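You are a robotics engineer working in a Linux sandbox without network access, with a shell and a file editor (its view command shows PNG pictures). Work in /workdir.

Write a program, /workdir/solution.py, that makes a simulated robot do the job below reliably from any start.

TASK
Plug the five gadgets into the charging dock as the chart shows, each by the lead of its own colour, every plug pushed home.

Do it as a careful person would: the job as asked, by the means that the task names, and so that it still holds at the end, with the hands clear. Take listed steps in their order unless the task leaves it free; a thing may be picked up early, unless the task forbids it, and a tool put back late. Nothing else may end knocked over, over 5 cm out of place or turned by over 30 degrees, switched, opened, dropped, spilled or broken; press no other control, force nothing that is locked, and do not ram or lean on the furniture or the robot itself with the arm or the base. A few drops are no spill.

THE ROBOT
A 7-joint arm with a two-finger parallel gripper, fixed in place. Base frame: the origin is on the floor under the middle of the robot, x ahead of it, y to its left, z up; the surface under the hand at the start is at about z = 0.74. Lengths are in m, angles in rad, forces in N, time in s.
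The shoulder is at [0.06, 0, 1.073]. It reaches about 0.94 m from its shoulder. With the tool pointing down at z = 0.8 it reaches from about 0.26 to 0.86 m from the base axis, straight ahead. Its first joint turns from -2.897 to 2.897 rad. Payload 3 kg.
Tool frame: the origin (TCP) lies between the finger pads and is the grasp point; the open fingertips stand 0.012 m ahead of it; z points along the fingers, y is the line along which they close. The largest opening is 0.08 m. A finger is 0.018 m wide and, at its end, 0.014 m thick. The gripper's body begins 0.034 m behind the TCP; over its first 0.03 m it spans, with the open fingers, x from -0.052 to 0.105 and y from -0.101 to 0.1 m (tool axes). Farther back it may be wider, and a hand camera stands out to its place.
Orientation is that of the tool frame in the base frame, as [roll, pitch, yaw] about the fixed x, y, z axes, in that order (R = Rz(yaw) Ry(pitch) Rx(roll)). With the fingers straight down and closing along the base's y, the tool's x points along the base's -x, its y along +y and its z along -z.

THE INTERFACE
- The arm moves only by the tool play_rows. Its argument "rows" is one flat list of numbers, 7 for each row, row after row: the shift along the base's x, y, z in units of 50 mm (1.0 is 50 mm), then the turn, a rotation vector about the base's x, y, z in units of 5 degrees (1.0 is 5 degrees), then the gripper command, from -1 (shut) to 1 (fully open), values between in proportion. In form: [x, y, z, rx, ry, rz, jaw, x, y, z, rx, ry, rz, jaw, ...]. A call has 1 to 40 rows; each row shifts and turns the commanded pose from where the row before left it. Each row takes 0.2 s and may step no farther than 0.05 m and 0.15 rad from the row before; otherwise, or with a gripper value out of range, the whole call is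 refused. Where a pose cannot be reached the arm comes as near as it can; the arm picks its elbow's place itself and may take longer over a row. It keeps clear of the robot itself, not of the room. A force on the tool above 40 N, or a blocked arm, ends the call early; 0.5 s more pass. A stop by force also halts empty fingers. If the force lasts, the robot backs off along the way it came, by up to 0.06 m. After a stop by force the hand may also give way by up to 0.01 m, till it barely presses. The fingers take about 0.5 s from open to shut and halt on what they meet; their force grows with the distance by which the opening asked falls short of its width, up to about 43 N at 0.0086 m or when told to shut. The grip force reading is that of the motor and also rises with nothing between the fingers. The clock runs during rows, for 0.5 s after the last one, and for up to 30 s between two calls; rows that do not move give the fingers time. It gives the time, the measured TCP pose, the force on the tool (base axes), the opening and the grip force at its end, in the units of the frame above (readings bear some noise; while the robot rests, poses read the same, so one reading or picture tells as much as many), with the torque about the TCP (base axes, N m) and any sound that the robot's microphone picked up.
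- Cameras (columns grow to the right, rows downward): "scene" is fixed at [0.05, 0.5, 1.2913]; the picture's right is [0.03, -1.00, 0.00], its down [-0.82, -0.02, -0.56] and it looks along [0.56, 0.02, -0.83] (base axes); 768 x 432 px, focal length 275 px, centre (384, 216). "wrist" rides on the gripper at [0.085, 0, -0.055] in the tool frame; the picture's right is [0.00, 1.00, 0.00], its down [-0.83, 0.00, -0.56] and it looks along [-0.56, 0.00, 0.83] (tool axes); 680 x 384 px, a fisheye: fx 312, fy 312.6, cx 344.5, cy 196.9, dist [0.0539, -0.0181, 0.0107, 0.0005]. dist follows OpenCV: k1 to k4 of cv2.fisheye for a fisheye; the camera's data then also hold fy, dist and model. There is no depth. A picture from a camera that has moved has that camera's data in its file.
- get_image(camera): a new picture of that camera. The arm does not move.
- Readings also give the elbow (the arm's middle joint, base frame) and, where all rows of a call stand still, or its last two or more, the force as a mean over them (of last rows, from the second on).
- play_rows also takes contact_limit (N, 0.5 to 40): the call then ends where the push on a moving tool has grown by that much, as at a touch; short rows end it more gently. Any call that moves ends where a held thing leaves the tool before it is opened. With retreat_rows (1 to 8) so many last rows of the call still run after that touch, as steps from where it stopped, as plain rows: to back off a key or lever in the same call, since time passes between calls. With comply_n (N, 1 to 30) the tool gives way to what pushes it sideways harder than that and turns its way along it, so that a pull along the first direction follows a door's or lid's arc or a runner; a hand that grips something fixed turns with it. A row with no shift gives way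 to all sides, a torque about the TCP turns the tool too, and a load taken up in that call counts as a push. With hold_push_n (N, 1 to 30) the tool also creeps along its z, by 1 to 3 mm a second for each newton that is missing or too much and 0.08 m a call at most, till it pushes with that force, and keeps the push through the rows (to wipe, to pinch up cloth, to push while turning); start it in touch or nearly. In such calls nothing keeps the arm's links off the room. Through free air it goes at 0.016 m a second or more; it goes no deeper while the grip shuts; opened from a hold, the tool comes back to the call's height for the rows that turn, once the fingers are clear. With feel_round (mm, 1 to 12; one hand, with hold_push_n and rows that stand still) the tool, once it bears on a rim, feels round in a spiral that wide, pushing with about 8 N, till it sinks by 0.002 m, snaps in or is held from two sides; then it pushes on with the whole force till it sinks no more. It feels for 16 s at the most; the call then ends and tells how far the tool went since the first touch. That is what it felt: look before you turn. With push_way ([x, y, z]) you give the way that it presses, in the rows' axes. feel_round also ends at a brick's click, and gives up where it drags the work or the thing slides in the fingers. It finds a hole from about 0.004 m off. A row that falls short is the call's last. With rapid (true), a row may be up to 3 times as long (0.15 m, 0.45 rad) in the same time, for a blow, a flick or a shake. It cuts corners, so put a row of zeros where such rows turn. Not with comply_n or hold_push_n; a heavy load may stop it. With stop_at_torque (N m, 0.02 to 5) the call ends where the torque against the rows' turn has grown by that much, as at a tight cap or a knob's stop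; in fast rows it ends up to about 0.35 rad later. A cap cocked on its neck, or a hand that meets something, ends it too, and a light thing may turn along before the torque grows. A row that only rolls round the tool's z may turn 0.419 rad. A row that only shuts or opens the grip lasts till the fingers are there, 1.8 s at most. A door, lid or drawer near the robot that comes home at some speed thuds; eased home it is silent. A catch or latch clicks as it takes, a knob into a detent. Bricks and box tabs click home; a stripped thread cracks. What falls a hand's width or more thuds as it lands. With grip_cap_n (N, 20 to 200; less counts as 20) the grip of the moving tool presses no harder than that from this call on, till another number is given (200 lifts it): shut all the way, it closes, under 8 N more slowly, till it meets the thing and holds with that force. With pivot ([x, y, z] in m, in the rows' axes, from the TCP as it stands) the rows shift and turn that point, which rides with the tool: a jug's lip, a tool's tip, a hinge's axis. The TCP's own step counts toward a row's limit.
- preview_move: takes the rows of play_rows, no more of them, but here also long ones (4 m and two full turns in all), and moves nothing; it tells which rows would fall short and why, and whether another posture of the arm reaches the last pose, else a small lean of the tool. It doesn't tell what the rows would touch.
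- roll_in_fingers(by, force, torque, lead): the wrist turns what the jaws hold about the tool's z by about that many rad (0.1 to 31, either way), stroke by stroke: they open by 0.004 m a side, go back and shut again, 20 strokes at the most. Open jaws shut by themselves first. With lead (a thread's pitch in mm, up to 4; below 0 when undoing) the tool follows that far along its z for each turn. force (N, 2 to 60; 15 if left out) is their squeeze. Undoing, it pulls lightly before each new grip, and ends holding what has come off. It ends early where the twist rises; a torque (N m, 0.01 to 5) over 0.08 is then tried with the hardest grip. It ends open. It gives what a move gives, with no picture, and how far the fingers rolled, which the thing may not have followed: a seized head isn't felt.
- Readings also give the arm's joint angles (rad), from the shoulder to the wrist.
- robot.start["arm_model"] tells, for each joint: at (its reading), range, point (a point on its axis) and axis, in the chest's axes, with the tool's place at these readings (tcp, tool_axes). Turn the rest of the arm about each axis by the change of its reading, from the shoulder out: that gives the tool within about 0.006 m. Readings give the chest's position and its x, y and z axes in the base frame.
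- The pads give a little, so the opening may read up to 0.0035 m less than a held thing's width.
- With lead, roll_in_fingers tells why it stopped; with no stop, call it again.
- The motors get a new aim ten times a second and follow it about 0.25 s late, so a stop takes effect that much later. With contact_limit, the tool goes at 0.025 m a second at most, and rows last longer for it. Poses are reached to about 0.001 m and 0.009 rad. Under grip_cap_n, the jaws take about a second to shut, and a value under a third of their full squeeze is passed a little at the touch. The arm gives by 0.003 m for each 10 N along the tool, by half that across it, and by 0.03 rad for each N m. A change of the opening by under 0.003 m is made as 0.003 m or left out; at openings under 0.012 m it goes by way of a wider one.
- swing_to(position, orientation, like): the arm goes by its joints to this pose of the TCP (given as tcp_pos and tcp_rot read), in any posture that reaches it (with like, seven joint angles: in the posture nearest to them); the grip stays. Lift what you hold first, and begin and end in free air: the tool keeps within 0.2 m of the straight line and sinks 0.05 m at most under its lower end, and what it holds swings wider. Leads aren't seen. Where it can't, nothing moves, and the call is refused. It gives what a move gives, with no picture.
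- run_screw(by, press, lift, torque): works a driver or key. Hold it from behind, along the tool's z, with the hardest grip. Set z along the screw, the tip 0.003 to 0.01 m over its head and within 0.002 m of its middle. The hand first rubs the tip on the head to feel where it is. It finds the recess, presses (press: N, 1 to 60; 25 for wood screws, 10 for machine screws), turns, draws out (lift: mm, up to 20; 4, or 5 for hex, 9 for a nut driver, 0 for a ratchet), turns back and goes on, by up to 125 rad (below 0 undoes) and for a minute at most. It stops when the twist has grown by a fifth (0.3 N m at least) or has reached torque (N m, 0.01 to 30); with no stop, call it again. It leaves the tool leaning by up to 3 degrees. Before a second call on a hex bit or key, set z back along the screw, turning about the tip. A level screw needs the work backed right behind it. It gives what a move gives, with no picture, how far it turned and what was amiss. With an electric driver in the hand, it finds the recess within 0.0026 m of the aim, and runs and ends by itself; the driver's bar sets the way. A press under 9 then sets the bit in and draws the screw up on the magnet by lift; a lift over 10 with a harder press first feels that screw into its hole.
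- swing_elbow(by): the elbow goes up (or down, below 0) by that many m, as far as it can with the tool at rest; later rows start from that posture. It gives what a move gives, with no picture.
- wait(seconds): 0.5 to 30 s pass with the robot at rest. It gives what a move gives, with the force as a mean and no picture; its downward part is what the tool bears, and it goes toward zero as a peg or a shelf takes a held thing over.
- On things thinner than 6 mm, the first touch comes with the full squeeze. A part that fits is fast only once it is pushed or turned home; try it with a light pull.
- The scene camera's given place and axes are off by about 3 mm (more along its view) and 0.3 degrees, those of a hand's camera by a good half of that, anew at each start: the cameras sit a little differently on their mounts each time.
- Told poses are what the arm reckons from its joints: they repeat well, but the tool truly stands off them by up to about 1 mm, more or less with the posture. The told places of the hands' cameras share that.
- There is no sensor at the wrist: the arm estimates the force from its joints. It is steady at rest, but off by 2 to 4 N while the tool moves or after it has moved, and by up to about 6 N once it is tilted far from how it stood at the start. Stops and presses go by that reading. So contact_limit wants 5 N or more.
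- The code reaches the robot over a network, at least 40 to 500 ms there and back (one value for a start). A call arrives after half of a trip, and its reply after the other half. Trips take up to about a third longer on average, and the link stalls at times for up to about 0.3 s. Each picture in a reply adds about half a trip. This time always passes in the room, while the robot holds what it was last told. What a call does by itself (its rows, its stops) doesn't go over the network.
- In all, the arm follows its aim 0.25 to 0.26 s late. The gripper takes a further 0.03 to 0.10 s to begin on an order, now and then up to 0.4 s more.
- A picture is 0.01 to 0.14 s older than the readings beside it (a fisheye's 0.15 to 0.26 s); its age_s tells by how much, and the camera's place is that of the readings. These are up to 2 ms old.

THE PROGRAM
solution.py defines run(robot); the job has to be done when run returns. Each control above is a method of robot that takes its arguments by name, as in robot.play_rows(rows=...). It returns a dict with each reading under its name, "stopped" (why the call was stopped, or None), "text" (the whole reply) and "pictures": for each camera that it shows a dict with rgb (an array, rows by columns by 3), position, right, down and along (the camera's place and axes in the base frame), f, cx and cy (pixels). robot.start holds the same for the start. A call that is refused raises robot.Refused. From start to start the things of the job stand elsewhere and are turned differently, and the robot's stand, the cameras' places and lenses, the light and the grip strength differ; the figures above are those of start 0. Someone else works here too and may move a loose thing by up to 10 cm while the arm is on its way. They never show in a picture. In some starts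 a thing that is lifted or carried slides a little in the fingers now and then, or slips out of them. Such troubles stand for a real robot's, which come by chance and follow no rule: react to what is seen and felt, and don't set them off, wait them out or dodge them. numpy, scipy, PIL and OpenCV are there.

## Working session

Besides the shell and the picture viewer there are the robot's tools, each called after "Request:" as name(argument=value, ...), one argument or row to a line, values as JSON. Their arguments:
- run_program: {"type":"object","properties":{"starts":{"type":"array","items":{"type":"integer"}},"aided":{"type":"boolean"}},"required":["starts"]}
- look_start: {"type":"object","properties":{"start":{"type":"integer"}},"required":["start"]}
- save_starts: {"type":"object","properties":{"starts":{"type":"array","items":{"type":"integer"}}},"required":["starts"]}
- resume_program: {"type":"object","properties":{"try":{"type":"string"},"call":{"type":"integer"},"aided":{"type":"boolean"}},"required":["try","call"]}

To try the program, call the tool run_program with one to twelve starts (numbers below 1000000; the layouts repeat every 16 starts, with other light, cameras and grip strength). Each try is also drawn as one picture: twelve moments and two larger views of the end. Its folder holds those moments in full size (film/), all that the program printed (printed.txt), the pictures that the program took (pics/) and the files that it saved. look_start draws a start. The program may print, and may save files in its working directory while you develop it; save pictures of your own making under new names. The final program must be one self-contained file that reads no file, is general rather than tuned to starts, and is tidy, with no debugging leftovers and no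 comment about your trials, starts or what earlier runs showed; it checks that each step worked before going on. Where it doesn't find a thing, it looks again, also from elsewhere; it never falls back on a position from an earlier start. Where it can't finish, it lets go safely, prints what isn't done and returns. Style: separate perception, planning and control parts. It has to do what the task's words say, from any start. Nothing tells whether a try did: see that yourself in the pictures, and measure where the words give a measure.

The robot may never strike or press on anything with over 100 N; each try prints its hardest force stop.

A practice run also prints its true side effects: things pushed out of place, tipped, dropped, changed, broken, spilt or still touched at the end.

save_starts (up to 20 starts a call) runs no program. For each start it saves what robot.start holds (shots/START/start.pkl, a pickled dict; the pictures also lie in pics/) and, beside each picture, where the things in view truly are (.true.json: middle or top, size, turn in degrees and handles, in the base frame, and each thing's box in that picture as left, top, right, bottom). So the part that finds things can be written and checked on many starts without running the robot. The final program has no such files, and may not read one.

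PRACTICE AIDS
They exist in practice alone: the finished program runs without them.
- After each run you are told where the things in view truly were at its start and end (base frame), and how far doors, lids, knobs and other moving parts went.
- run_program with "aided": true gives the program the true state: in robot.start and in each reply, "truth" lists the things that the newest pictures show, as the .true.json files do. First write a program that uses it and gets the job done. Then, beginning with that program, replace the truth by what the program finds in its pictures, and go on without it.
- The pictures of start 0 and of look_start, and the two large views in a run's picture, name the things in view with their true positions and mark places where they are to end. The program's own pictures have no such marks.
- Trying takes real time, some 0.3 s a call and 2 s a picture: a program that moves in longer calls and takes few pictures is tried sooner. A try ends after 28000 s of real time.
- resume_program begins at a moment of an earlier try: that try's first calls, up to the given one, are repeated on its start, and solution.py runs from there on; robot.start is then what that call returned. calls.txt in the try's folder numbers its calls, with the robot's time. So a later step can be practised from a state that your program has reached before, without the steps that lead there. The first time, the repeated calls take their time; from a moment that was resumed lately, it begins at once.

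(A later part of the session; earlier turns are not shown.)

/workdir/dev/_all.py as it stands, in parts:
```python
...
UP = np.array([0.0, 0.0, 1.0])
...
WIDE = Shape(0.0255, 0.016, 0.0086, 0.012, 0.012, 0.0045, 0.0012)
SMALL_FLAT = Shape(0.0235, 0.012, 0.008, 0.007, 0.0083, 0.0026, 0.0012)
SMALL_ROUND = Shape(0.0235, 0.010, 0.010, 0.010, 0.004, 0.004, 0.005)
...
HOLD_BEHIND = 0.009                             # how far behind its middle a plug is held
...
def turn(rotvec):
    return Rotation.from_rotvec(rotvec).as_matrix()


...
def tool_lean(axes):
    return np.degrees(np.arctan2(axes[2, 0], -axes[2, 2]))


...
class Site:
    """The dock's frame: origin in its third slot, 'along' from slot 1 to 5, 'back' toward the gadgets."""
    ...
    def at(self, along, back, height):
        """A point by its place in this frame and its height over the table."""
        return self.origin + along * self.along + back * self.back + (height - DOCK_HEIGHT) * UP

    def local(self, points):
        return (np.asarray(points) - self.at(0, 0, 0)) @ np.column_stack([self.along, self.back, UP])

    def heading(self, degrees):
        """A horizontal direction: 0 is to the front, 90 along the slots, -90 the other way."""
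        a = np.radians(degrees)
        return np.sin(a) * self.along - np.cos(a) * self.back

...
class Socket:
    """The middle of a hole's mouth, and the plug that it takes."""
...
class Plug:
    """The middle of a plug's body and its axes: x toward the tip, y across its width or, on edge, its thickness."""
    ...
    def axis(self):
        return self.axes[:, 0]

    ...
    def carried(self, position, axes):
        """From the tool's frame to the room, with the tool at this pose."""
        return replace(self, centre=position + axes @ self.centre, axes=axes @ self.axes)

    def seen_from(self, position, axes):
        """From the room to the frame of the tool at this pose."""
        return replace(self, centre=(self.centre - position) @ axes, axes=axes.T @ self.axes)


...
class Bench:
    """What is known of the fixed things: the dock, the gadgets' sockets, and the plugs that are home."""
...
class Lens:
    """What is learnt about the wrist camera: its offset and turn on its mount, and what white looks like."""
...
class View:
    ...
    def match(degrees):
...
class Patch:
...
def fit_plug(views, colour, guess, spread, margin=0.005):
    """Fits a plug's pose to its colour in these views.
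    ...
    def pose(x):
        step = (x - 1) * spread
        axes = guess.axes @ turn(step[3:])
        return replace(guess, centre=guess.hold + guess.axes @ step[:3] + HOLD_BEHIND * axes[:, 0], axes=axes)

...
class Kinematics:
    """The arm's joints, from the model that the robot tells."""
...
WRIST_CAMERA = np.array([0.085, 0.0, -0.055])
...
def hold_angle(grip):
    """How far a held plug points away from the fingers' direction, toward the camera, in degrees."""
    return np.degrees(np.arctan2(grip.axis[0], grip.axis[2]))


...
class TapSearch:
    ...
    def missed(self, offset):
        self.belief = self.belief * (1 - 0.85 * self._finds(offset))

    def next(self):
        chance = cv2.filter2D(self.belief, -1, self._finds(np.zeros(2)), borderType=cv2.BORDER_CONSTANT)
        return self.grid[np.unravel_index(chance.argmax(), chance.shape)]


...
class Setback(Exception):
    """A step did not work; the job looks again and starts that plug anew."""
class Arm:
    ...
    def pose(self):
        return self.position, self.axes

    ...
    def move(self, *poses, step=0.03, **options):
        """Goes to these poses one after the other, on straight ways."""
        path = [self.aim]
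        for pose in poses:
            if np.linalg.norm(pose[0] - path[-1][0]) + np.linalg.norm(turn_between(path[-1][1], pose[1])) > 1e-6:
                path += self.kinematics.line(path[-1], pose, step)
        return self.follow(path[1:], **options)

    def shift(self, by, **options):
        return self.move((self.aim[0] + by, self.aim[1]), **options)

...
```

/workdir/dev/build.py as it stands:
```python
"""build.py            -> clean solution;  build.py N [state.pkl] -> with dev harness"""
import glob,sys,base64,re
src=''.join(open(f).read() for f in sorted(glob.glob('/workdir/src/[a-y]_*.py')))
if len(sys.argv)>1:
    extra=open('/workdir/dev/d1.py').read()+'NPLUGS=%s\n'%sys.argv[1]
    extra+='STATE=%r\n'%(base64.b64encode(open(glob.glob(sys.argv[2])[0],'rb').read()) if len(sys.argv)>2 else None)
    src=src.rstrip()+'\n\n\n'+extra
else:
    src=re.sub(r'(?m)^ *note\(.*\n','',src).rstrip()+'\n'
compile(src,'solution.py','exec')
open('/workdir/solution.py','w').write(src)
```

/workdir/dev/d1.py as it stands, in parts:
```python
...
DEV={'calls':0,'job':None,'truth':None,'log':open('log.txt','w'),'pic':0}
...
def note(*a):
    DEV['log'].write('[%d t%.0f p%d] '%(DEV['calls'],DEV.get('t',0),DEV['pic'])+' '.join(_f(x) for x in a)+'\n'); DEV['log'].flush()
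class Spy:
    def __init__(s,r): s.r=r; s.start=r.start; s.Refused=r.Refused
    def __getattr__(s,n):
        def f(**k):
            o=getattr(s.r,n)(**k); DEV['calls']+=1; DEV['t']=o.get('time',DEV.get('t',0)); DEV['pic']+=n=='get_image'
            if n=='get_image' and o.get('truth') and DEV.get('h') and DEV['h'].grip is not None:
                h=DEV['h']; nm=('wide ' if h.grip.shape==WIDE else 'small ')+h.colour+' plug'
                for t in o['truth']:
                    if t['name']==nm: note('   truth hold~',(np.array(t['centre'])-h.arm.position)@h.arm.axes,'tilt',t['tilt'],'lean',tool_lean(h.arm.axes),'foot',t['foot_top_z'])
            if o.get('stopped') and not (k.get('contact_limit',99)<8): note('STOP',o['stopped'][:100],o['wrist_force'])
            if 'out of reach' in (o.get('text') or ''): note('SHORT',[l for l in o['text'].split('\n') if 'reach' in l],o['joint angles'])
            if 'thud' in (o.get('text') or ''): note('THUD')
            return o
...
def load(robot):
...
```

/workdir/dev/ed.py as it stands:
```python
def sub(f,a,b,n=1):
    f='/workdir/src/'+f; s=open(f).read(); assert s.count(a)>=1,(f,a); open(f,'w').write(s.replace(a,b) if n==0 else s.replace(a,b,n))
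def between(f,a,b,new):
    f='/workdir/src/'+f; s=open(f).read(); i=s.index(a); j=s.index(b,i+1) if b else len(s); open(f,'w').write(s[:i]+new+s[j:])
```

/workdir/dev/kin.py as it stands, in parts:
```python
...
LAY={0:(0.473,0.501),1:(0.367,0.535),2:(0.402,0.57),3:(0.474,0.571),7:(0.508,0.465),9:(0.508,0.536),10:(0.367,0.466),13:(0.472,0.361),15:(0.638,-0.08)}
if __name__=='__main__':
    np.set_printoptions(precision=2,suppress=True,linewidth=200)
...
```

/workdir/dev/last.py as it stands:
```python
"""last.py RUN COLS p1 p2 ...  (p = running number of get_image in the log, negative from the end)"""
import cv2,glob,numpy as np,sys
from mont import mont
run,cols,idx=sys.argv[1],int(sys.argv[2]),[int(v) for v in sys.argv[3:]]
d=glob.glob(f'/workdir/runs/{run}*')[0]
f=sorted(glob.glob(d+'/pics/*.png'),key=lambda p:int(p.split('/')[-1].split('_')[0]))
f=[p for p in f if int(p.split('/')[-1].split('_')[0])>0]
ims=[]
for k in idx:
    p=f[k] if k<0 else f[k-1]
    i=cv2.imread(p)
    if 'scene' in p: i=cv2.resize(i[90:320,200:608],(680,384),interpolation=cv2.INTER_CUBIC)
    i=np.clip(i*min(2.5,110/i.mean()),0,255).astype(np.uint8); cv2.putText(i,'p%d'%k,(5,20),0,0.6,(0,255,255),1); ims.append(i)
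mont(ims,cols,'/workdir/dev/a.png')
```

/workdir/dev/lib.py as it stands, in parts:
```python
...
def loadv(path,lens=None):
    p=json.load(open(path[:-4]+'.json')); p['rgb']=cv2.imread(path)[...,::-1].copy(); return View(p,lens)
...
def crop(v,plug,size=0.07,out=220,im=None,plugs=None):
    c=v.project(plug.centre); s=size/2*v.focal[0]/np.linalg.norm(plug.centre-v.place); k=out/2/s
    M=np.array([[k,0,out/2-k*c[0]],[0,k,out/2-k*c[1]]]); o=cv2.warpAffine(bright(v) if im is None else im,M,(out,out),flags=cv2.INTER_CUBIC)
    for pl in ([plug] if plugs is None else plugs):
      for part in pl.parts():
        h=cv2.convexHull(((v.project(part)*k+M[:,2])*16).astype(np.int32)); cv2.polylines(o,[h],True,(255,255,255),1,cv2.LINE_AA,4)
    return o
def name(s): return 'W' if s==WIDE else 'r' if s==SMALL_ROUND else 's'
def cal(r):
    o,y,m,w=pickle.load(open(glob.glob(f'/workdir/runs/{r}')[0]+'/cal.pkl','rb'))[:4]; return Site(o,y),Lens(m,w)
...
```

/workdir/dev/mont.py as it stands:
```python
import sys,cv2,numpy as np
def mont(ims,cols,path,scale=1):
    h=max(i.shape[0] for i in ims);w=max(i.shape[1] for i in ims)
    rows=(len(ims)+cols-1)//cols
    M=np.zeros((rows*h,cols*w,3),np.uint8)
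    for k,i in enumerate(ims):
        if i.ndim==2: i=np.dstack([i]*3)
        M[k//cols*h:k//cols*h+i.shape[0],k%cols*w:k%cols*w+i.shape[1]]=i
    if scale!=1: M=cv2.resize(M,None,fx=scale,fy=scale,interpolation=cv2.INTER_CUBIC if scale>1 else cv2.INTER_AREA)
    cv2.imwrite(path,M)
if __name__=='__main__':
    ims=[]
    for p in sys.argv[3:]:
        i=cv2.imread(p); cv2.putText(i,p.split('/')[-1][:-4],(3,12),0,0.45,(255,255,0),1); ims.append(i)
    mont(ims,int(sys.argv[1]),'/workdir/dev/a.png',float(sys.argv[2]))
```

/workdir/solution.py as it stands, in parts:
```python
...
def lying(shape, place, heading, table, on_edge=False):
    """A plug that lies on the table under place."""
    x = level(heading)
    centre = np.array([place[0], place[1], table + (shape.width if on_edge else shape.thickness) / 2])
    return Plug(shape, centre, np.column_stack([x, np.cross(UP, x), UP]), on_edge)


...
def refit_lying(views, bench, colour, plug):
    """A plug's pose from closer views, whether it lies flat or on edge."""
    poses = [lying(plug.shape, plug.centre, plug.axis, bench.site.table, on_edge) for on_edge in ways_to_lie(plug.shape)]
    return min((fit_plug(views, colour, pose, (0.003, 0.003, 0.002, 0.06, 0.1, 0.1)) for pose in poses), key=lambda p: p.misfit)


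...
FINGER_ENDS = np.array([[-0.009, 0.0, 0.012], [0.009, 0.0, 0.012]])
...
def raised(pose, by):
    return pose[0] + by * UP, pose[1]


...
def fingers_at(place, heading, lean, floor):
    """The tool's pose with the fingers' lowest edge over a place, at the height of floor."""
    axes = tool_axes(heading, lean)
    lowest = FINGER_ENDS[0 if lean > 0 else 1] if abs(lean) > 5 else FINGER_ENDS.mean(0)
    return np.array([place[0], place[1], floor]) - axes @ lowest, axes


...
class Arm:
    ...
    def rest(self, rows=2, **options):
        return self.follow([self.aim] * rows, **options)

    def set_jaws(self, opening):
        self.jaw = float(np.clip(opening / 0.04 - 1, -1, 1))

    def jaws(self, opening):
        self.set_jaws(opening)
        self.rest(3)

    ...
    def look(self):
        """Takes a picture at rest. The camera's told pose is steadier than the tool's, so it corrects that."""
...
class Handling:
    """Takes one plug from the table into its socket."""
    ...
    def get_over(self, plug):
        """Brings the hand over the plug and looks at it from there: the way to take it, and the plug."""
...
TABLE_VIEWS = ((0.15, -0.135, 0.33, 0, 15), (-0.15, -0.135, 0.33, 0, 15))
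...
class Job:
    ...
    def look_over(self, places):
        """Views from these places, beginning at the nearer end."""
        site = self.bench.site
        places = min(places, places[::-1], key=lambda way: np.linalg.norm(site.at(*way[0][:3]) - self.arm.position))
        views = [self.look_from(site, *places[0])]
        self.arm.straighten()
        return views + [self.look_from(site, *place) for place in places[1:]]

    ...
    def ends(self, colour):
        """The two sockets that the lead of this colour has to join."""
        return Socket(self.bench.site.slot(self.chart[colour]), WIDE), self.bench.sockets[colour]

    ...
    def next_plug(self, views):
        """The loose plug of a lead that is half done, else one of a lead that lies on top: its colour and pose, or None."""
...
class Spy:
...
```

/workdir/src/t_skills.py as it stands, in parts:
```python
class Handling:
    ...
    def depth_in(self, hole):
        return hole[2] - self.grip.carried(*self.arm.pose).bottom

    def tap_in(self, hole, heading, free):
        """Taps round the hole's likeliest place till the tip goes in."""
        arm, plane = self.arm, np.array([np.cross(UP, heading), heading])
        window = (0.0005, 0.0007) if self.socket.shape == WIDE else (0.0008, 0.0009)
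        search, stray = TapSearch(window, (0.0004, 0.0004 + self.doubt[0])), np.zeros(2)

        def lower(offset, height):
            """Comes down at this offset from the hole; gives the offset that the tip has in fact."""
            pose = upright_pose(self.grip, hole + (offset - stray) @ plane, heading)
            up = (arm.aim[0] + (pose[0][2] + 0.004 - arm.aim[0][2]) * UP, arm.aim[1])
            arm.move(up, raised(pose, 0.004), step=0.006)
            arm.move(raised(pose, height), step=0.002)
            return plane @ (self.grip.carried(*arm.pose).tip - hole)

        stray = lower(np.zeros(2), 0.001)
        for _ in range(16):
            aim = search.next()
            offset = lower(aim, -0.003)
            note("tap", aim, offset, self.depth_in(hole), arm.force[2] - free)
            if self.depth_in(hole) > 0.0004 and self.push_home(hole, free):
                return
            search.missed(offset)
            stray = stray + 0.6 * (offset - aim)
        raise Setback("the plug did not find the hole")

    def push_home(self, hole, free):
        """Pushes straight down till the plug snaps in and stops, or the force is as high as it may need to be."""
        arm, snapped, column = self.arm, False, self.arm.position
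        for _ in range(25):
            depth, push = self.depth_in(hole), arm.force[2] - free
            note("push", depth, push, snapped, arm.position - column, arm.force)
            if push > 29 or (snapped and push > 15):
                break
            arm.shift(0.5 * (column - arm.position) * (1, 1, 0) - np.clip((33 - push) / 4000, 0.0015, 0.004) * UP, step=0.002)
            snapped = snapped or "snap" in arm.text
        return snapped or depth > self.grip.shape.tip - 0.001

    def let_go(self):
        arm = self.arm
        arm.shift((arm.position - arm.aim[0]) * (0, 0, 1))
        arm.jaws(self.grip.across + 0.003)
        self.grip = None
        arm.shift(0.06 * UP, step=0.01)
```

```bash
cd /workdir/dev; python3 - <<'E'
from ed import *
between('t_skills.py','        stray = lower(np.zeros(2), 0.001)','    def let_go','''        stray = lower(np.zeros(2), 0.001)
        for _ in range(16):
            aim = search.next()
            offset = lower(aim, -0.003)
            if self.depth_in(hole) > 0.0004:
                arm.shift(-0.003 * UP, step=0.002)
            note("tap", aim, offset, self.depth_in(hole), arm.force[2] - free)
            if self.depth_in(hole) > 0.0023:
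                return self.push_home(hole, free)
            search.missed(offset)
            stray = stray + 0.6 * (offset - aim)
        raise Setback("the plug did not find the hole")

    def push_home(self, hole, free):
        """Pushes straight down till the plug snaps in. Where it sticks, it is rocked about its tip."""
        arm, column, snapped = self.arm, self.arm.position, "snap" in self.arm.text
        rocks, last = iter((5, -10, 14, -18, 9)), 0.0
        for _ in range(40):
            depth, push = self.depth_in(hole), arm.force[2] - free
            note("push", depth, push, snapped, arm.position - column, arm.force)
            if snapped and push > 15:
                return
            if push > 29 or (push > 17 and depth < last + 0.0003 and depth < self.grip.shape.tip - 0.004):
                note("JAM")
                if (angle := next(rocks, None)) is None:
                    break
                swing, tip = turn(np.radians(angle) * arm.axes[:, 1]), self.grip.carried(*arm.pose).tip
                column = tip + swing @ (column - tip) * (1, 1, 0) + (swing @ (arm.position - tip) - swing @ (column - tip)) * 0
                arm.move((tip + swing @ (arm.position - tip) - 0.004 * UP, swing @ arm.aim[1]), step=0.001)
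                column = arm.position
            else:
                arm.shift(0.5 * (column - arm.position) * (1, 1, 0) - np.clip((33 - push) / 4000, 0.0015, 0.004) * UP, step=0.002)
            snapped, last = snapped or "snap" in arm.text, depth
        raise Setback("the plug would not go home")

''')
sub('t_skills.py','''                column = tip + swing @ (column - tip) * (1, 1, 0) + (swing @ (arm.position - tip) - swing @ (column - tip)) * 0
''','')
s=open('d1.py').read()
s=s.replace("""DEV['log'].flush()
class""","""DEV['log'].flush()
    if a[0]=='JAM': DEV['job'].robot.get_image(camera='wrist')
class""")
s=s.replace("'tilt',t['tilt'],'lean'","'site',h.bench.site.local(np.array(t['centre']))*1000,'tilt',t['tilt'],'yaw',t['yaw'],'lean'")
open('d1.py','w').write(s)
E
python3 build.py 1 '../runs/036*/state471.pkl'
```

```text
(no output)
```

Request:
resume_program(
  try="036_start0",
  call=471,
  aided=true,
)

```text
start 0: the program ran to its end; ended at 870 s after 58 calls; force stops 0; side effects: none; picture: runs/037_start0/film.png
truly, at the start (base frame, m): red lead middle [0.278, 0.75, 0.742]; wide red plug middle [0.317, 0.641, 0.744], turned 37.0 degrees; small red plug middle [0.354, 0.662, 0.745], turned -69.0 degrees; green lead middle [0.581, 0.187, 0.742]; wide green plug middle [0.497, 0.266, 0.744], turned -110.0 degrees; small green plug middle [0.532, 0.29, 0.744], turned 124.0 degrees; blue lead middle [0.259, 0.536, 0.743]; wide blue plug middle [0.318, 0.437, 0.744], turned 20.0 degrees; small blue plug middle [0.348, 0.467, 0.744], turned -56.0 degrees; pink lead middle [0.187, 0.64, 0.742]; wide pink plug middle [0.267, 0.556, 0.744], turned -26.0 degrees; small pink plug middle [0.291, 0.591, 0.744], turned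 -36.0 degrees; yellow lead middle [0.561, 0.315, 0.742]; wide yellow plug middle [0.45, 0.351, 0.744], turned 142.0 degrees; small yellow plug middle [0.474, 0.385, 0.744], turned 143.0 degrees; music player middle [0.529, 0.557, 0.798], turned -45.0 degrees
truly, at the end (base frame, m): red lead middle [0.387, 0.541, 0.776]; wide red plug middle [0.449, 0.525, 0.785], turned 45.0 degrees; small red plug middle [0.356, 0.673, 0.745], turned 6.0 degrees; green lead middle [0.43, 0.595, 0.812]; wide green plug middle [0.425, 0.55, 0.785], turned 44.0 degrees; small green plug middle [0.473, 0.613, 0.846], turned -132.0 degrees; blue lead middle [0.472, 0.548, 0.827]; wide blue plug middle [0.473, 0.501, 0.785], turned 46.0 degrees; small blue plug middle [0.528, 0.557, 0.861], turned 47.0 degrees; pink lead middle [0.582, 0.451, 0.831]; wide pink plug middle [0.521, 0.453, 0.785], turned 47.0 degrees; small pink plug middle [0.585, 0.502, 0.859], turned 44.0 degrees; yellow lead middle [0.562, 0.318, 0.742]; wide yellow plug middle [0.449, 0.352, 0.744], turned 96.0 degrees; small yellow plug middle [0.474, 0.385, 0.744], turned 150.0 degrees; music player middle [0.529, 0.557, 0.798], turned -45.0 degrees
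Stopped: dev limit
Not done: the small red plug is not in its socket.
Not done: the wide yellow plug is not in its socket.
Not done: the small yellow plug is not in its socket.
seated 7 attempts 2
```

```bash
cd /workdir/dev; grep -v stroked ../runs/037*/log.txt | cut -c1-150
```

```text
[480 t790 p3] next red W [-197.6 -130.1    4.2] hd82 p-0 m0.06
[483 t799 p4] over W [-197.5 -130.     5.7] hd83 p-2 m0.05 True 46.18 25.3mm
[486 t804 p4] shut W a=43.7 yaw=0.1 hold[-5.4 -0.  12.1] tip[17.9  0.  36.5] m0.00 14.9mm 43.60
[488 t805 p5]    truth hold~ [ 5.  -0.2 17.5] site [-195.3 -129.2    8. ] tilt 75 yaw 128.00 lean 46.30 foot [0.738, 0.758]
[488 t805 p5] along -0.5mm
[488 t805 p5] grip W a=43.7 yaw=0.1 hold[-5.1  1.  12.4] tip[18.2  1.  36.8] m0.00
[490 t811 p5] touch -2.6mm
[504 t828 p6]    truth hold~ [ 0.7  0.  16.5] site [-239.9 -142.7   28. ] tilt 33 yaw 120.00 lean 23.78 foot [0.746, 0.79]
[504 t828 p6] pivoted W a=16.7 yaw=0.1 hold[-5.1  0.8  9.3] tip[ 4.6  0.9 41.6] m0.00 14.9mm [-0.5 -1.5 -2.9 -0.8]
[507 t841 p7]    truth hold~ [-0.2 -0.6 16.7] site [-32.8  -3.3 100. ] tilt 7 yaw 46.00 lean -16.27 foot [0.817, 0.863]
[507 t841 p7] hover 0.1mm 0.96 [ 1.   0.5 -0.1  2.1  0.   0.3  0.2]
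[509 t845 p7] touch -1.0mm 2.50
[509 t845 p7] grip W a=17.1 yaw=0.1 hold[-4.9  0.8  8.9] tip[ 5.   0.9 41.1] m0.00 hole [-0.2  0.6 -0.6]
[514 t850 p7] tap [-0. -0.] [-0.1 -0.4] 0.8mm 11.30
[517 t854 p7] tap [-0.   0.8] [-0.  1.] 4.0mm 4.50
[517 t854 p7] push 4.0mm 4.50 False [0. 0. 0.] [-0.3 -0.9  7.4]
[518 t855 p7] push 5.2mm 9.90 False [ 0.1  0.3 -1.2] [-1.7 -1.1 12.8]
[519 t857 p7] push 6.9mm 13.50 False [ 1.   1.  -2.9] [ 0.3  0.  16.4]
[520 t858 p7] push 7.1mm 19.30 False [ 1.   1.1 -3.1] [ 0.5 -0.3 22.2]
[520 t858 p7] JAM
[521 t858 p8]    truth hold~ [ 0.2 -0.2 16.3] site [-33.5  -1.1  51. ] tilt 5 yaw 45.00 lean -17.59 foot [0.767, 0.814]
[522 t861 p8] push 9.8mm 5.30 False [0. 0. 0.] [-1.1 -2.6  8.2]
[523 t862 p8] push 11.1mm 8.30 False [-0.1 -0.2 -1.3] [-1.8 -1.4 11.2]
[524 t863 p8] push 12.9mm 13.90 True [ 0.1 -0.1 -3.1] [-3.2 -3.8 16.8]
[525 t864 p8] push 12.9mm 22.40 True [ 0.2  0.  -3.1] [-5.5 -8.9 25.3]
```

```bash
cd /workdir/dev; python3 last.py 037 2 4 5 6 8; grep stroked ../runs/037*/log.txt
```

```text
[494 t816 p5] stroked [-3.6  2.7 11.2]
[496 t819 p5] stroked [-2.1  1.8 10.1]
[498 t821 p5] stroked [-0.2  0.3  9.4]
```

View /workdir/dev/a.png

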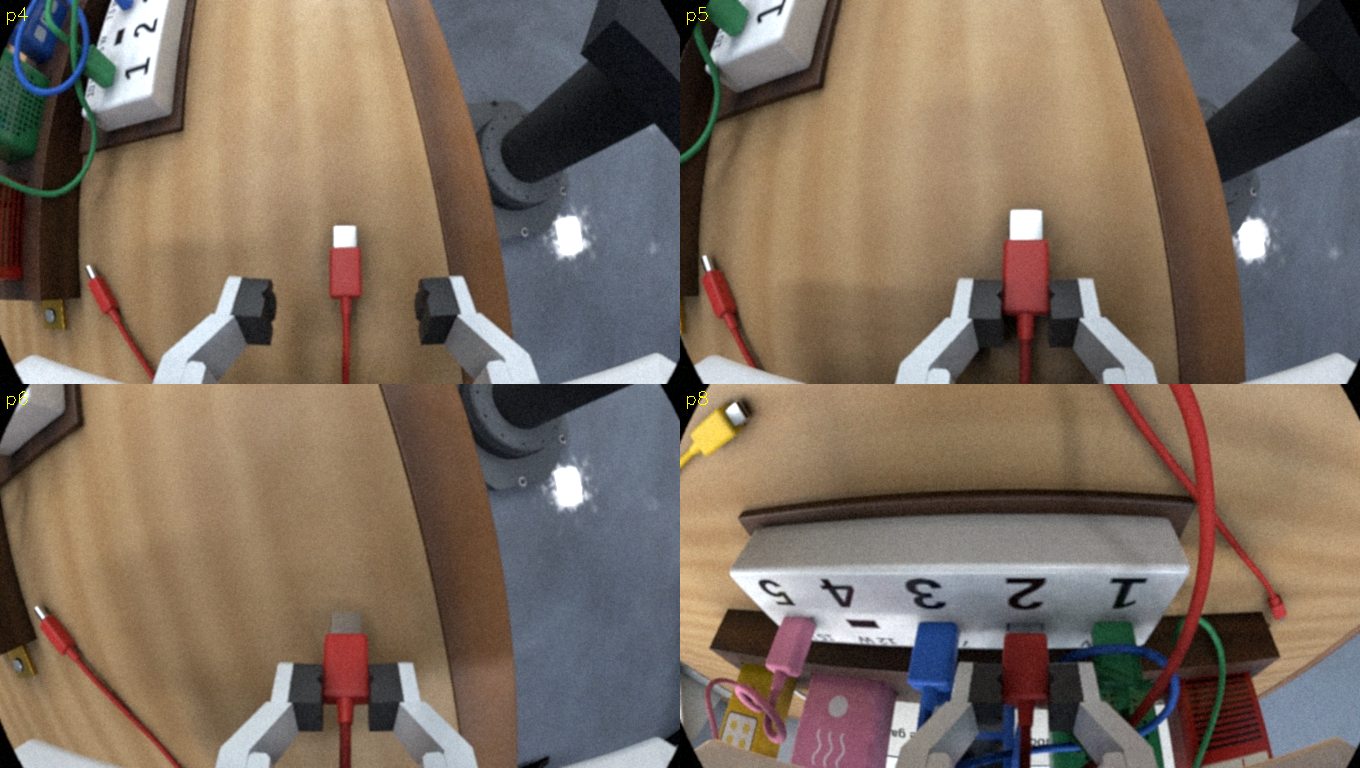

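```bash
cd /workdir/dev; cat >> lib.py <<'E'
import re
def rpics(run):
    d=glob.glob(f'/workdir/runs/{run}*')[0]
    f=sorted(glob.glob(d+'/pics/*.png'),key=lambda p:int(p.split('/')[-1].split('_')[0]))
    return [None]+[p for p in f if int(p.split('/')[-1].split('_')[0])>0]
def state(run,k=-1):
    f=sorted(glob.glob(f'/workdir/runs/{run}*/state*.pkl'),key=lambda p:int(p.split('state')[-1][:-4]))
    st=pickle.load(open(f[k] if k<0 else [p for p in f if int(p.split('state')[-1][:-4])<=k][-1],'rb'))
    b=Bench(Site(st['origin'],st['yaw']),{c:Socket(p,SMALL_ROUND if r else SMALL_FLAT) for c,(p,r) in st['sockets'].items()},[Socket(p,WIDE if w else SMALL_ROUND if r else SMALL_FLAT) for p,w,r in st['seated']])
    kin=Kinematics.__new__(Kinematics); kin.__dict__.update(st['model'])
    return st,b,Lens(st['mount'],st['white']),kin
def toolpose(v,st):
    c0,c1=st['camera']; axes=v.told_axes.T@c1; return v.told_place-axes@c0,axes
def mkgrip(kind,a,hold):
    shape={'W':WIDE,'s':SMALL_FLAT,'r':SMALL_ROUND}[kind[0]]
    ax=np.array([np.sin(np.radians(a)),0,np.cos(np.radians(a))]); y=np.array([0,-1.,0])
    return Plug(shape,np.array(hold)/1000+HOLD_BEHIND*ax,np.column_stack([ax,y,np.cross(ax,y)]),kind.endswith('E'))
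def events(run,what):
    col=None
    for l in open(glob.glob(f'/workdir/runs/{run}*')[0]+'/log.txt'):
        if m:=re.search(r'next (\w+)',l): col=m[1]
        if m:=re.match(r'\[(\d+) t\d+ p(\d+)\] (%s) (\w+) a=([-\d.]+) yaw=\S+ hold\[(.*?)\]'%what,l):
            yield int(m[1]),int(m[2]),m[3],col,mkgrip(m[4],float(m[5]),[float(x) for x in m[6].split()])
E
cat > t17.py <<'E'
from lib import *
ims=[]
for run in ('035','036','037'):
    st,b,lens,kin=state(run); f=rpics(run)
    for call,p,what,col,g in events(run,'grip|pivoted'):
        v=loadv(f[p],lens); pose=toolpose(v,st)
        pl=fit_plug([v],col,g.carried(*pose),(0.002,0.001,0.004,0.02,0.3,0.03),0.004); h=pl.seen_from(*pose)
        print(run,p,what,col,name(g.shape),'model a=%.1f'%hold_angle(g),(g.hold*1000).round(1),' fit a=%.1f'%hold_angle(h),(h.hold*1000).round(1),'tip',(h.tip*1000).round(1),'m%.3f'%pl.misfit,'lean %.0f'%tool_lean(pose[1]))
E
python3 t17.py
```

```text
035 5 grip red W model a=44.0 [-5.9  0.7 10.6]  fit a=43.0 [-6.8  0.7 10.8] tip [16.2  0.6 35.5] m0.041 lean 46
035 11 grip yellow W model a=44.1 [-6.5  0.3 11. ]  fit a=39.4 [-5.2  0.7  9.2] tip [16.2  0.1 35.3] m0.030 lean 46
035 12 pivoted yellow W model a=25.2 [-6.9  0.5  9.3]  fit a=32.0 [-9.   0.7 10.7] tip [ 9.   0.5 39.3] m0.041 lean 24
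035 18 grip red W model a=43.9 [-5.8  0.7 11.1]  fit a=40.5 [-6.4  0.7 11.1] tip [15.5  1.1 36.7] m0.037 lean 46
035 24 grip yellow W model a=43.9 [-6.6  0.7 11.9]  fit a=35.4 [-2.3  0.6  6.7] tip [17.3  1.  34.2] m0.053 lean 46
035 30 grip red W model a=43.8 [-5.   0.7 10.6]  fit a=40.6 [-6.   0.7 10.9] tip [16.   0.7 36.5] m0.042 lean 46
035 36 grip yellow W model a=43.9 [-6.4  0.7 11.7]  fit a=33.6 [-1.9  0.6  6.5] tip [16.7  1.  34.6] m0.162 lean 46
035 42 grip red W model a=44.2 [-6.   0.7 11.8]  fit a=41.5 [-6.5  0.7 11.9] tip [15.8  1.3 37.2] m0.047 lean 46
036 5 grip red W model a=43.8 [-5.1  0.6 10.7]  fit a=41.4 [-6.1  0.7 10.9] tip [16.2  0.4 36.2] m0.038 lean 46
036 12 grip yellow W model a=43.5 [-6.9  0.2 10.6]  fit a=39.2 [-5.8  0.7  9.1] tip [15.5  0.1 35.3] m0.031 lean 46
036 13 pivoted yellow W model a=23.2 [-7.4  0.4  8.6]  fit a=31.8 [-10.    0.6  10.2] tip [ 7.7  0.4 38.9] m0.054 lean 24
036 14 grip yellow W model a=23.6 [-7.3  0.4  8.6]  fit a=30.8 [-12.1   0.6  12.1] tip [ 5.2  0.7 41.1] m0.136 lean -24
036 38 grip red W model a=44.0 [-5.4  0.7 11.4]  fit a=33.8 [-2.8  0.8  7.8] tip [16.   0.3 35.9] m0.065 lean 46
036 39 pivoted red W model a=18.9 [-5.7  0.8  8.4]  fit a=11.2 [-4.1  0.7  7.7] tip [ 2.5  0.8 40.8] m0.040 lean 24
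036 40 grip red W model a=19.2 [-5.6  0.8  8. ]  fit a=12.0 [-5.7  0.7  9.1] tip [ 1.3  0.7 42.2] m0.039 lean -19
037 5 grip red W model a=43.7 [-5.1  1.  12.4]  fit a=35.2 [-1.9  0.7  8.2] tip [17.6  0.9 35.7] m0.055 lean 46
037 6 pivoted red W model a=16.7 [-5.1  0.8  9.3]  fit a=10.2 [-3.8  0.7  8.9] tip [ 2.2  1.  42.1] m0.037 lean 24
037 7 grip red W model a=17.1 [-4.9  0.8  8.9]  fit a=11.7 [-5.9  0.7 10.5] tip [ 0.9  0.8 43.6] m0.042 lean -16
```

```bash
cd /workdir/dev; cat > t18.py <<'E'
from lib import *
def samples(runs):
  for run in runs:
    d=glob.glob(f'/workdir/runs/{run}*')[0]; site,lens=cal(run+'*')
    f=[p for p in rpics(run)[1:] if 'wrist' in p]; ts=[json.load(open(p[:-4]+'.json')).get('time_s') for p in f]
    col=None; last=None; pend=None
    for l in open(d+'/log.txt'):
        if m:=re.search(r'next (\w+)',l): col=m[1]
        if m:=re.match(r'\[\d+ t(\d+).*truth hold~.*tilt (\d+).* lean (\S+)',l): pend=(int(m[1]),int(m[2]),float(m[3].replace('mm',''))); continue
        if pend and (m:=re.search(r'\] (grip|pivoted) (\w+) a=([-\d.]+) yaw=\S+ hold\[(.*?)\]',l)):
            g=mkgrip(m[2],float(m[3]),[float(x) for x in m[4].split()]); t,tilt,lean=pend; pend=None
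            if lean<0: continue
            v=loadv(f[np.argmin([abs(x-t) for x in ts])],lens)
            axes=v.told_axes.T@np.array([[0,1,0],[-0.8264,0,-0.5631],[-0.5631,0,0.8264]]); pose=(v.told_place-axes@WRIST_CAMERA,axes)
            yield run,m[1],col,g,v,pose,tilt-lean
if __name__=='__main__':
  print(json.load(open(rpics('031')[1][:-4]+'.json')).keys())
  for run,what,col,g,v,pose,a in samples(('027','030','031','037')):
    pl=fit_plug([v],col,g.carried(*pose),(0.002,0.001,0.004,0.02,0.3,0.03),0.004); h=pl.seen_from(*pose)
    print(run,what,col,name(g.shape),'true %.0f model %.1f fit %.1f'%(a,hold_angle(g),hold_angle(h)),(g.tip*1000).round(1),(h.tip*1000).round(1),'m%.3f'%pl.misfit)
E
python3 t18.py
```

```text
dict_keys(['position', 'right', 'down', 'along', 'f', 'cx', 'cy', 'fy', 'dist', 'model', 'age_s'])Traceback (most recent call last):
  File "/workdir/dev/t18.py", line 18, in <module>
    for run,what,col,g,v,pose,a in samples(('027','030','031','037')):
                                   ~~~~~~~^^^^^^^^^^^^^^^^^^^^^^^^^^^
  File "/workdir/dev/t18.py", line 13, in samples
    v=loadv(f[np.argmin([abs(x-t) for x in ts])],lens)
                             ~^~
TypeError: unsupported operand type(s) for -: 'NoneType' and 'int'
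```

```bash
cd /workdir/dev; python3 - <<'E'
s=open('t18.py').read()
s=s.replace("f=[p for p in rpics(run)[1:] if 'wrist' in p]; ts=[json.load(open(p[:-4]+'.json')).get('time_s') for p in f]",
"f=rpics(run)[1:]; ts=[float(l.split()[1]) for l in open(d+'/calls.txt') if 'get_image' in l][-len(f):]")
open('t18.py','w').write(s)
E
python3 t18.py
```

```text
dict_keys(['position', 'right', 'down', 'along', 'f', 'cx', 'cy', 'fy', 'dist', 'model', 'age_s'])
030 grip green s true 45 model 43.9 fit 38.0 [13.8  0.7 30.9] [11.5  0.9 31.9] m0.064
030 pivoted green s true 30 model 29.9 fit 30.8 [ 7.3  0.7 33. ] [ 6.9  0.3 33.1] m0.058
030 pivoted green s true 25 model 25.6 fit 25.3 [ 5.2  0.7 33.3] [ 4.1  0.3 34. ] m0.061
030 grip blue W true 44 model 44.0 fit 38.3 [16.6  0.6 35. ] [14.5 -0.3 36.2] m0.030
030 pivoted blue W true 24 model 22.8 fit 32.8 [ 4.8  0.6 39.7] [ 8.1  0.3 38.3] m0.042
031 grip blue s true 43 model 43.8 fit 38.8 [14.9  0.2 29.3] [12.3 -0.1 30.6] m0.054
031 pivoted blue s true 34 model 35.3 fit 35.2 [11.4  0.3 30.5] [ 8.9 -0.1 32.1] m0.098
031 pivoted blue s true 31 model 30.0 fit 33.7 [ 9.2  0.7 31.4] [ 7.8  0.  32.3] m0.124
031 grip pink W true 44 model 43.9 fit 38.4 [17.2  0.6 33.8] [16.3  0.2 34.3] m0.029
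031 pivoted pink W true 26 model 25.8 fit 19.1 [ 7.7  0.5 38.5] [ 5.5  0.4 39.2] m0.038
037 grip red W true 29 model 43.7 fit 35.1 [18.2  1.  36.8] [16.8  0.4 35.5] m0.050
037 pivoted red W true 9 model 16.7 fit 8.5 [ 4.6  0.8 41.6] [ 0.9  0.5 41.9] m0.034
```

```bash
cd /workdir/dev; cat > exp.py <<'E'
"""exp.py stateglob file : harness + experiment(job) from file"""
import sys,subprocess
subprocess.run(['python3','build.py','1',sys.argv[1]],check=True)
open('/workdir/solution.py','a').write('\n'+open(sys.argv[2]).read()+'''
def run(robot):
    robot=Spy(robot); job=load(robot)
    try: experiment(job)
    except Exception: note(traceback.format_exc()); print('CRASH')
''')
E
cat > x2.py <<'E'
def experiment(job):
    arm=job.arm; views=job.look_over(TABLE_VIEWS); colour,plug=job.next_plug(views)
    h=Handling(arm,job.bench,views,colour,job.ends(colour)[0],None); DEV['h']=None
    grasp,plug=h.get_over(plug); note('table',job.bench.site.table*1000)
    def truth():
        o=job.robot.get_image(camera='wrist'); t=[t for t in o['truth'] if t['name']=='wide red plug'][0]
        return t['tilt'],t['centre'][2]
    for mode,floor,side in itertools.product(('direct','staged','cap'),(0.002,0.001,0.0,-0.001),(0,0.0015)):
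        pose=fingers_at(plug.hold,plug.axis,46,h.table+floor); pose=(pose[0]+side*pose[1][:,1],pose[1])
        arm.set_jaws(0.0253); arm.move(raised(pose,0.01),step=0.008); ok=arm.move(pose,step=0.005,contact_limit=7)
        corner=(arm.position+arm.axes@FINGER_ENDS[0])[2]-h.table; f=arm.force[2]; t0=truth()
        if mode=='staged': arm.jaws(0.019); arm.jaws(0)
        elif mode=='cap': arm.set_jaws(0); arm.rest(3,grip_cap_n=20); arm.rest(2,grip_cap_n=200)
        else: arm.jaws(0)
        note(mode,floor,side,ok,'corner',corner,f,t0,truth(),arm.opening)
        arm.jaws(0.03); arm.move(raised(pose,0.03)); plug=refit_lying([arm.look()],job.bench,colour,plug)
        plug=lying(plug.shape,plug.centre,plug.axis,h.table)
E
python3 exp.py '../runs/036*/state471.pkl' x2.py
```

```text
(no output)
```

Request:
resume_program(
  try="036_start0",
  call=471,
  aided=true,
)

```text
start 0: the program ran to its end; ended at 1022 s after 244 calls; force stops 0; side effects: none; picture: runs/038_start0/film.png
truly, at the start (base frame, m): red lead middle [0.278, 0.75, 0.742]; wide red plug middle [0.317, 0.641, 0.744], turned 37.0 degrees; small red plug middle [0.354, 0.662, 0.745], turned -69.0 degrees; green lead middle [0.581, 0.187, 0.742]; wide green plug middle [0.497, 0.266, 0.744], turned -110.0 degrees; small green plug middle [0.532, 0.29, 0.744], turned 124.0 degrees; blue lead middle [0.259, 0.536, 0.743]; wide blue plug middle [0.318, 0.437, 0.744], turned 20.0 degrees; small blue plug middle [0.348, 0.467, 0.744], turned -56.0 degrees; pink lead middle [0.187, 0.64, 0.742]; wide pink plug middle [0.267, 0.556, 0.744], turned -26.0 degrees; small pink plug middle [0.291, 0.591, 0.744], turned -36.0 degrees; yellow lead middle [0.561, 0.315,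 0.742]; wide yellow plug middle [0.45, 0.351, 0.744], turned 142.0 degrees; small yellow plug middle [0.474, 0.385, 0.744], turned 143.0 degrees; music player middle [0.529, 0.557, 0.798], turned -45.0 degrees
truly, at the end (base frame, m): red lead middle [0.215, 0.668, 0.744]; wide red plug middle [0.251, 0.549, 0.748], turned 126.0 degrees; small red plug middle [0.35, 0.658, 0.745], turned 4.0 degrees; green lead middle [0.431, 0.591, 0.82]; wide green plug middle [0.425, 0.549, 0.785], turned 43.0 degrees; small green plug middle [0.473, 0.613, 0.846], turned -132.0 degrees; blue lead middle [0.475, 0.549, 0.837]; wide blue plug middle [0.473, 0.501, 0.785], turned 46.0 degrees; small blue plug middle [0.529, 0.558, 0.861], turned 45.0 degrees; pink lead middle [0.582, 0.451, 0.831]; wide pink plug middle [0.521, 0.453, 0.785], turned 47.0 degrees; small pink plug middle [0.585, 0.502, 0.859], turned 44.0 degrees; yellow lead middle [0.562, 0.318, 0.742]; wide yellow plug middle [0.449, 0.352, 0.744], turned 96.0 degrees; small yellow plug middle [0.474, 0.385, 0.744], turned 150.0 degrees; pocket radio middle [0.419, 0.667, 0.8], turned -45.0 degrees
```

```bash
cd /workdir/dev; grep -v stroked ../runs/038*/log.txt | cut -c1-150
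```

```text
[483 t799 p4] over W [-197.5 -130.     5.2] hd83 p-1 m0.07 True 45.97 25.3mm
[483 t799 p4] table 739.96
[488 t804 p6] direct 2.0mm 0 True corner 2.7mm 0.70 (75, 0.748) (75, 0.748) 14.9mm
[497 t812 p9] direct 2.0mm 1.5mm True corner 2.9mm 1.10 (75, 0.748) (75, 0.748) 14.9mm
[506 t821 p12] direct 1.0mm 0 True corner 2.0mm 1.20 (75, 0.748) (75, 0.748) 14.9mm
[515 t829 p15] direct 1.0mm 1.5mm True corner 1.9mm 0.90 (75, 0.748) (75, 0.748) 14.9mm
[524 t837 p18] direct 0.0mm 0 True corner 0.8mm 1.30 (75, 0.748) (75, 0.748) 14.9mm
[533 t846 p21] direct 0.0mm 1.5mm True corner 1.2mm 1.10 (75, 0.748) (75, 0.748) 14.9mm
[542 t854 p24] direct -1.0mm 0 True corner 0.0mm 0.30 (75, 0.748) (75, 0.748) 14.9mm
[551 t863 p27] direct -1.0mm 1.5mm True corner -0.1mm 0.60 (75, 0.748) (75, 0.748) 14.9mm
[561 t872 p30] staged 2.0mm 0 True corner 2.7mm -0.40 (75, 0.748) (76, 0.748) 14.9mm
[571 t882 p33] staged 2.0mm 1.5mm True corner 3.4mm 1.90 (76, 0.748) (76, 0.748) 14.9mm
[581 t892 p36] staged 1.0mm 0 True corner 2.3mm 1.10 (76, 0.748) (76, 0.748) 14.9mm
[591 t901 p39] staged 1.0mm 1.5mm True corner 2.2mm -0.30 (76, 0.748) (76, 0.748) 14.9mm
[601 t911 p42] staged 0.0mm 0 True corner 0.9mm 1.20 (76, 0.748) (76, 0.747) 14.9mm
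[611 t921 p45] staged 0.0mm 1.5mm True corner 1.2mm 0.40 (76, 0.748) (76, 0.748) 14.9mm
[621 t931 p48] staged -1.0mm 0 True corner 0.7mm 0.10 (76, 0.748) (76, 0.747) 14.9mm
[631 t940 p51] staged -1.0mm 1.5mm True corner 0.3mm 0.70 (76, 0.747) (76, 0.747) 14.9mm
[641 t950 p54] cap 2.0mm 0 True corner 3.4mm 0.50 (76, 0.747) (76, 0.747) 14.9mm
[651 t960 p57] cap 2.0mm 1.5mm True corner 3.3mm 1.10 (76, 0.747) (76, 0.747) 14.9mm
[661 t970 p60] cap 1.0mm 0 True corner 2.4mm 0.40 (76, 0.747) (76, 0.748) 14.9mm
[671 t980 p63] cap 1.0mm 1.5mm True corner 2.8mm 0.80 (76, 0.748) (76, 0.748) 14.9mm
[681 t989 p66] cap 0.0mm 0 True corner 1.8mm 0.70 (76, 0.748) (76, 0.748) 14.9mm
[691 t999 p69] cap 0.0mm 1.5mm True corner 1.1mm 1.20 (76, 0.748) (76, 0.748) 14.9mm
[701 t1008 p72] cap -1.0mm 0 True corner 0.9mm 0.20 (76, 0.748) (76, 0.748) 14.9mm
[711 t1018 p75] cap -1.0mm 1.5mm True corner 0.6mm 0.40 (76, 0.748) (76, 0.748) 14.9mm
```

```bash
cd /workdir/dev; cat > t19.py <<'E'
from lib import *
import time
for run in ('035','036','037','038'):
    st,b,lens,kin=state(run); f=rpics(run); site=b.site
    for l in open(glob.glob(f'/workdir/runs/{run}*')[0]+'/log.txt'):
        if m:=re.search(r'p(\d+)\] next (\w+)',l): pt,col=int(m[1]),m[2]
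        if m:=re.search(r'p(\d+)\] over (\w+) \[(.*?)\] hd(\S+)',l):
            p=int(m[1]); c=np.array([float(x) for x in m[3].split()])/1000
            shape={'W':WIDE,'s':SMALL_FLAT,'r':SMALL_ROUND}[m[2][0]]
            g=lying(shape,site.at(*c),site.heading(float(m[4])),site.table,m[2].endswith('E'))
            vs=[loadv(f[k],lens) for k in (p,pt-1,pt)]; out=''
            for use in ([0],[0,1],[0,2],[0,1,2]):
                pl=fit_plug([vs[i] for i in use],col,g,(0.003,0.003,0.005,0.06,0.3,0.1))
                out+=' | z%.1f p%.0f m%.2f'%(site.local(pl.centre)[2]*1000,np.degrees(np.arcsin(pl.axis[2])),pl.misfit)
            print(run,p,col,m[2],out)
E
python3 t19.py
```

```text
035 4 red W  | z3.2 p-4 m0.04 | z2.9 p-5 m0.04 | z3.7 p3 m0.05 | z3.6 p3 m0.05
035 10 yellow W  | z2.3 p-3 m0.06 | z3.0 p-2 m0.08 | z2.5 p-3 m0.05 | z2.9 p-3 m0.07
035 17 red W  | z3.4 p-1 m0.04 | z4.3 p2 m0.05 | z3.2 p-2 m0.04 | z4.2 p2 m0.05
035 23 yellow W  | z10.0 p-3 m0.03 | z9.4 p-6 m0.04 | z8.9 p-5 m0.05 | z8.9 p-7 m0.04
035 29 red W  | z2.7 p-1 m0.04 | z3.7 p2 m0.05 | z1.4 p-3 m0.04 | z2.9 p3 m0.05
035 35 yellow W  | z9.3 p-2 m0.04 | z8.5 p-6 m0.04 | z7.3 p-6 m0.06 | z7.8 p-8 m0.05
035 41 red W  | z3.9 p-3 m0.03 | z4.3 p0 m0.04 | z3.1 p-3 m0.09 | z4.0 p2 m0.08
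035 47 red r  | z8.7 p-3 m0.12 | z5.5 p-1 m0.11 | z5.4 p1 m0.12 | z4.5 p1 m0.09
035 48 red r  | z5.0 p-2 m0.06 | z3.8 p-2 m0.05 | z4.3 p-1 m0.06 | z3.9 p-1 m0.05
036 4 red W  | z2.3 p-3 m0.04 | z2.1 p-4 m0.04 | z3.6 p2 m0.05 | z3.3 p2 m0.05
036 11 yellow W  | z3.4 p-2 m0.05 | z4.3 p-1 m0.07 | z2.7 p-2 m0.06 | z3.0 p-2 m0.07
036 17 yellow sE  | z6.1 p-4 m0.08 | z5.7 p-4 m0.08 | z6.3 p-3 m0.10 | z6.0 p-4 m0.10
036 23 yellow sE  | z5.7 p-11 m0.06 | z5.0 p-10 m0.08 | z6.8 p-9 m0.07 | z6.1 p-8 m0.08
036 24 yellow sE  | z6.9 p-13 m0.06 | z5.7 p-11 m0.08 | z6.8 p-9 m0.07 | z6.3 p-9 m0.08
036 30 yellow sE  | z6.1 p-12 m0.06 | z5.2 p-11 m0.07 | z6.6 p-9 m0.07 | z6.0 p-9 m0.08
036 31 yellow sE  | z6.6 p-11 m0.05 | z5.5 p-10 m0.07 | z6.8 p-9 m0.07 | z6.1 p-9 m0.08
036 37 red W  | z6.5 p-4 m0.05 | z9.2 p9 m0.43 | z5.9 p-3 m0.05 | z8.4 p6 m0.31
037 4 red W  | z6.5 p-4 m0.04 | z6.3 p-4 m0.04 | z8.9 p9 m0.44 | z8.0 p6 m0.31Traceback (most recent call last):
  File "/workdir/dev/t19.py", line 4, in <module>
    st,b,lens,kin=state(run); f=rpics(run); site=b.site
                  ~~~~~^^^^^
  File "/workdir/dev/lib.py", line 44, in state
    st=pickle.load(open(f[k] if k<0 else [p for p in f if int(p.split('state')[-1][:-4])<=k][-1],'rb'))
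                        ~^^^
IndexError: list index out of range
```

```bash
cd /workdir/dev; cat > t20.py <<'E'
from lib import *
st,b,lens,kin=state('037'); f=rpics('037'); site=b.site
vs=[loadv(f[k],lens) for k in (4,2,3,5)]
g=lying(WIDE,site.at(-0.1975,-0.130,0),site.heading(83),site.table); ims=[]
for pitch in (0,-8,-15,-22):
    ax=g.axes@turn([0,-np.radians(pitch),0]); h=replace(g,axes=ax,centre=g.centre+0.004*UP*pitch/-15)
    out=''
    for use in ([0],[1],[2],[3],[0,1]):
        pl=fit_plug([vs[i] for i in use],'red',h,(0.003,0.003,0.003,0.06,0.001,0.1)); out+=' | z%.1f m%.3f'%(site.local(pl.centre)[2]*1000,pl.misfit)
        if len(use)==1 and pitch in(0,-15): ims.append(crop(vs[use[0]],pl,out=300))
    print(pitch,out)
mont(ims,4,'a.png')
E
python3 t20.py
```

```text
0  | z6.5 m0.045 | z4.3 m0.038 | z5.8 m0.809 | z7.8 m0.076 | z6.4 m0.042
-8  | z6.5 m0.044 | z6.2 m0.034 | z7.2 m0.795 | z7.9 m0.078 | z6.4 m0.040
-15  | z7.0 m0.051 | z7.8 m0.043 | z7.9 m0.803 | z7.9 m0.085 | z6.9 m0.047
-22  | z7.8 m0.058 | z9.4 m0.048 | z9.8 m0.805 | z8.5 m0.087 | z7.7 m0.052
```

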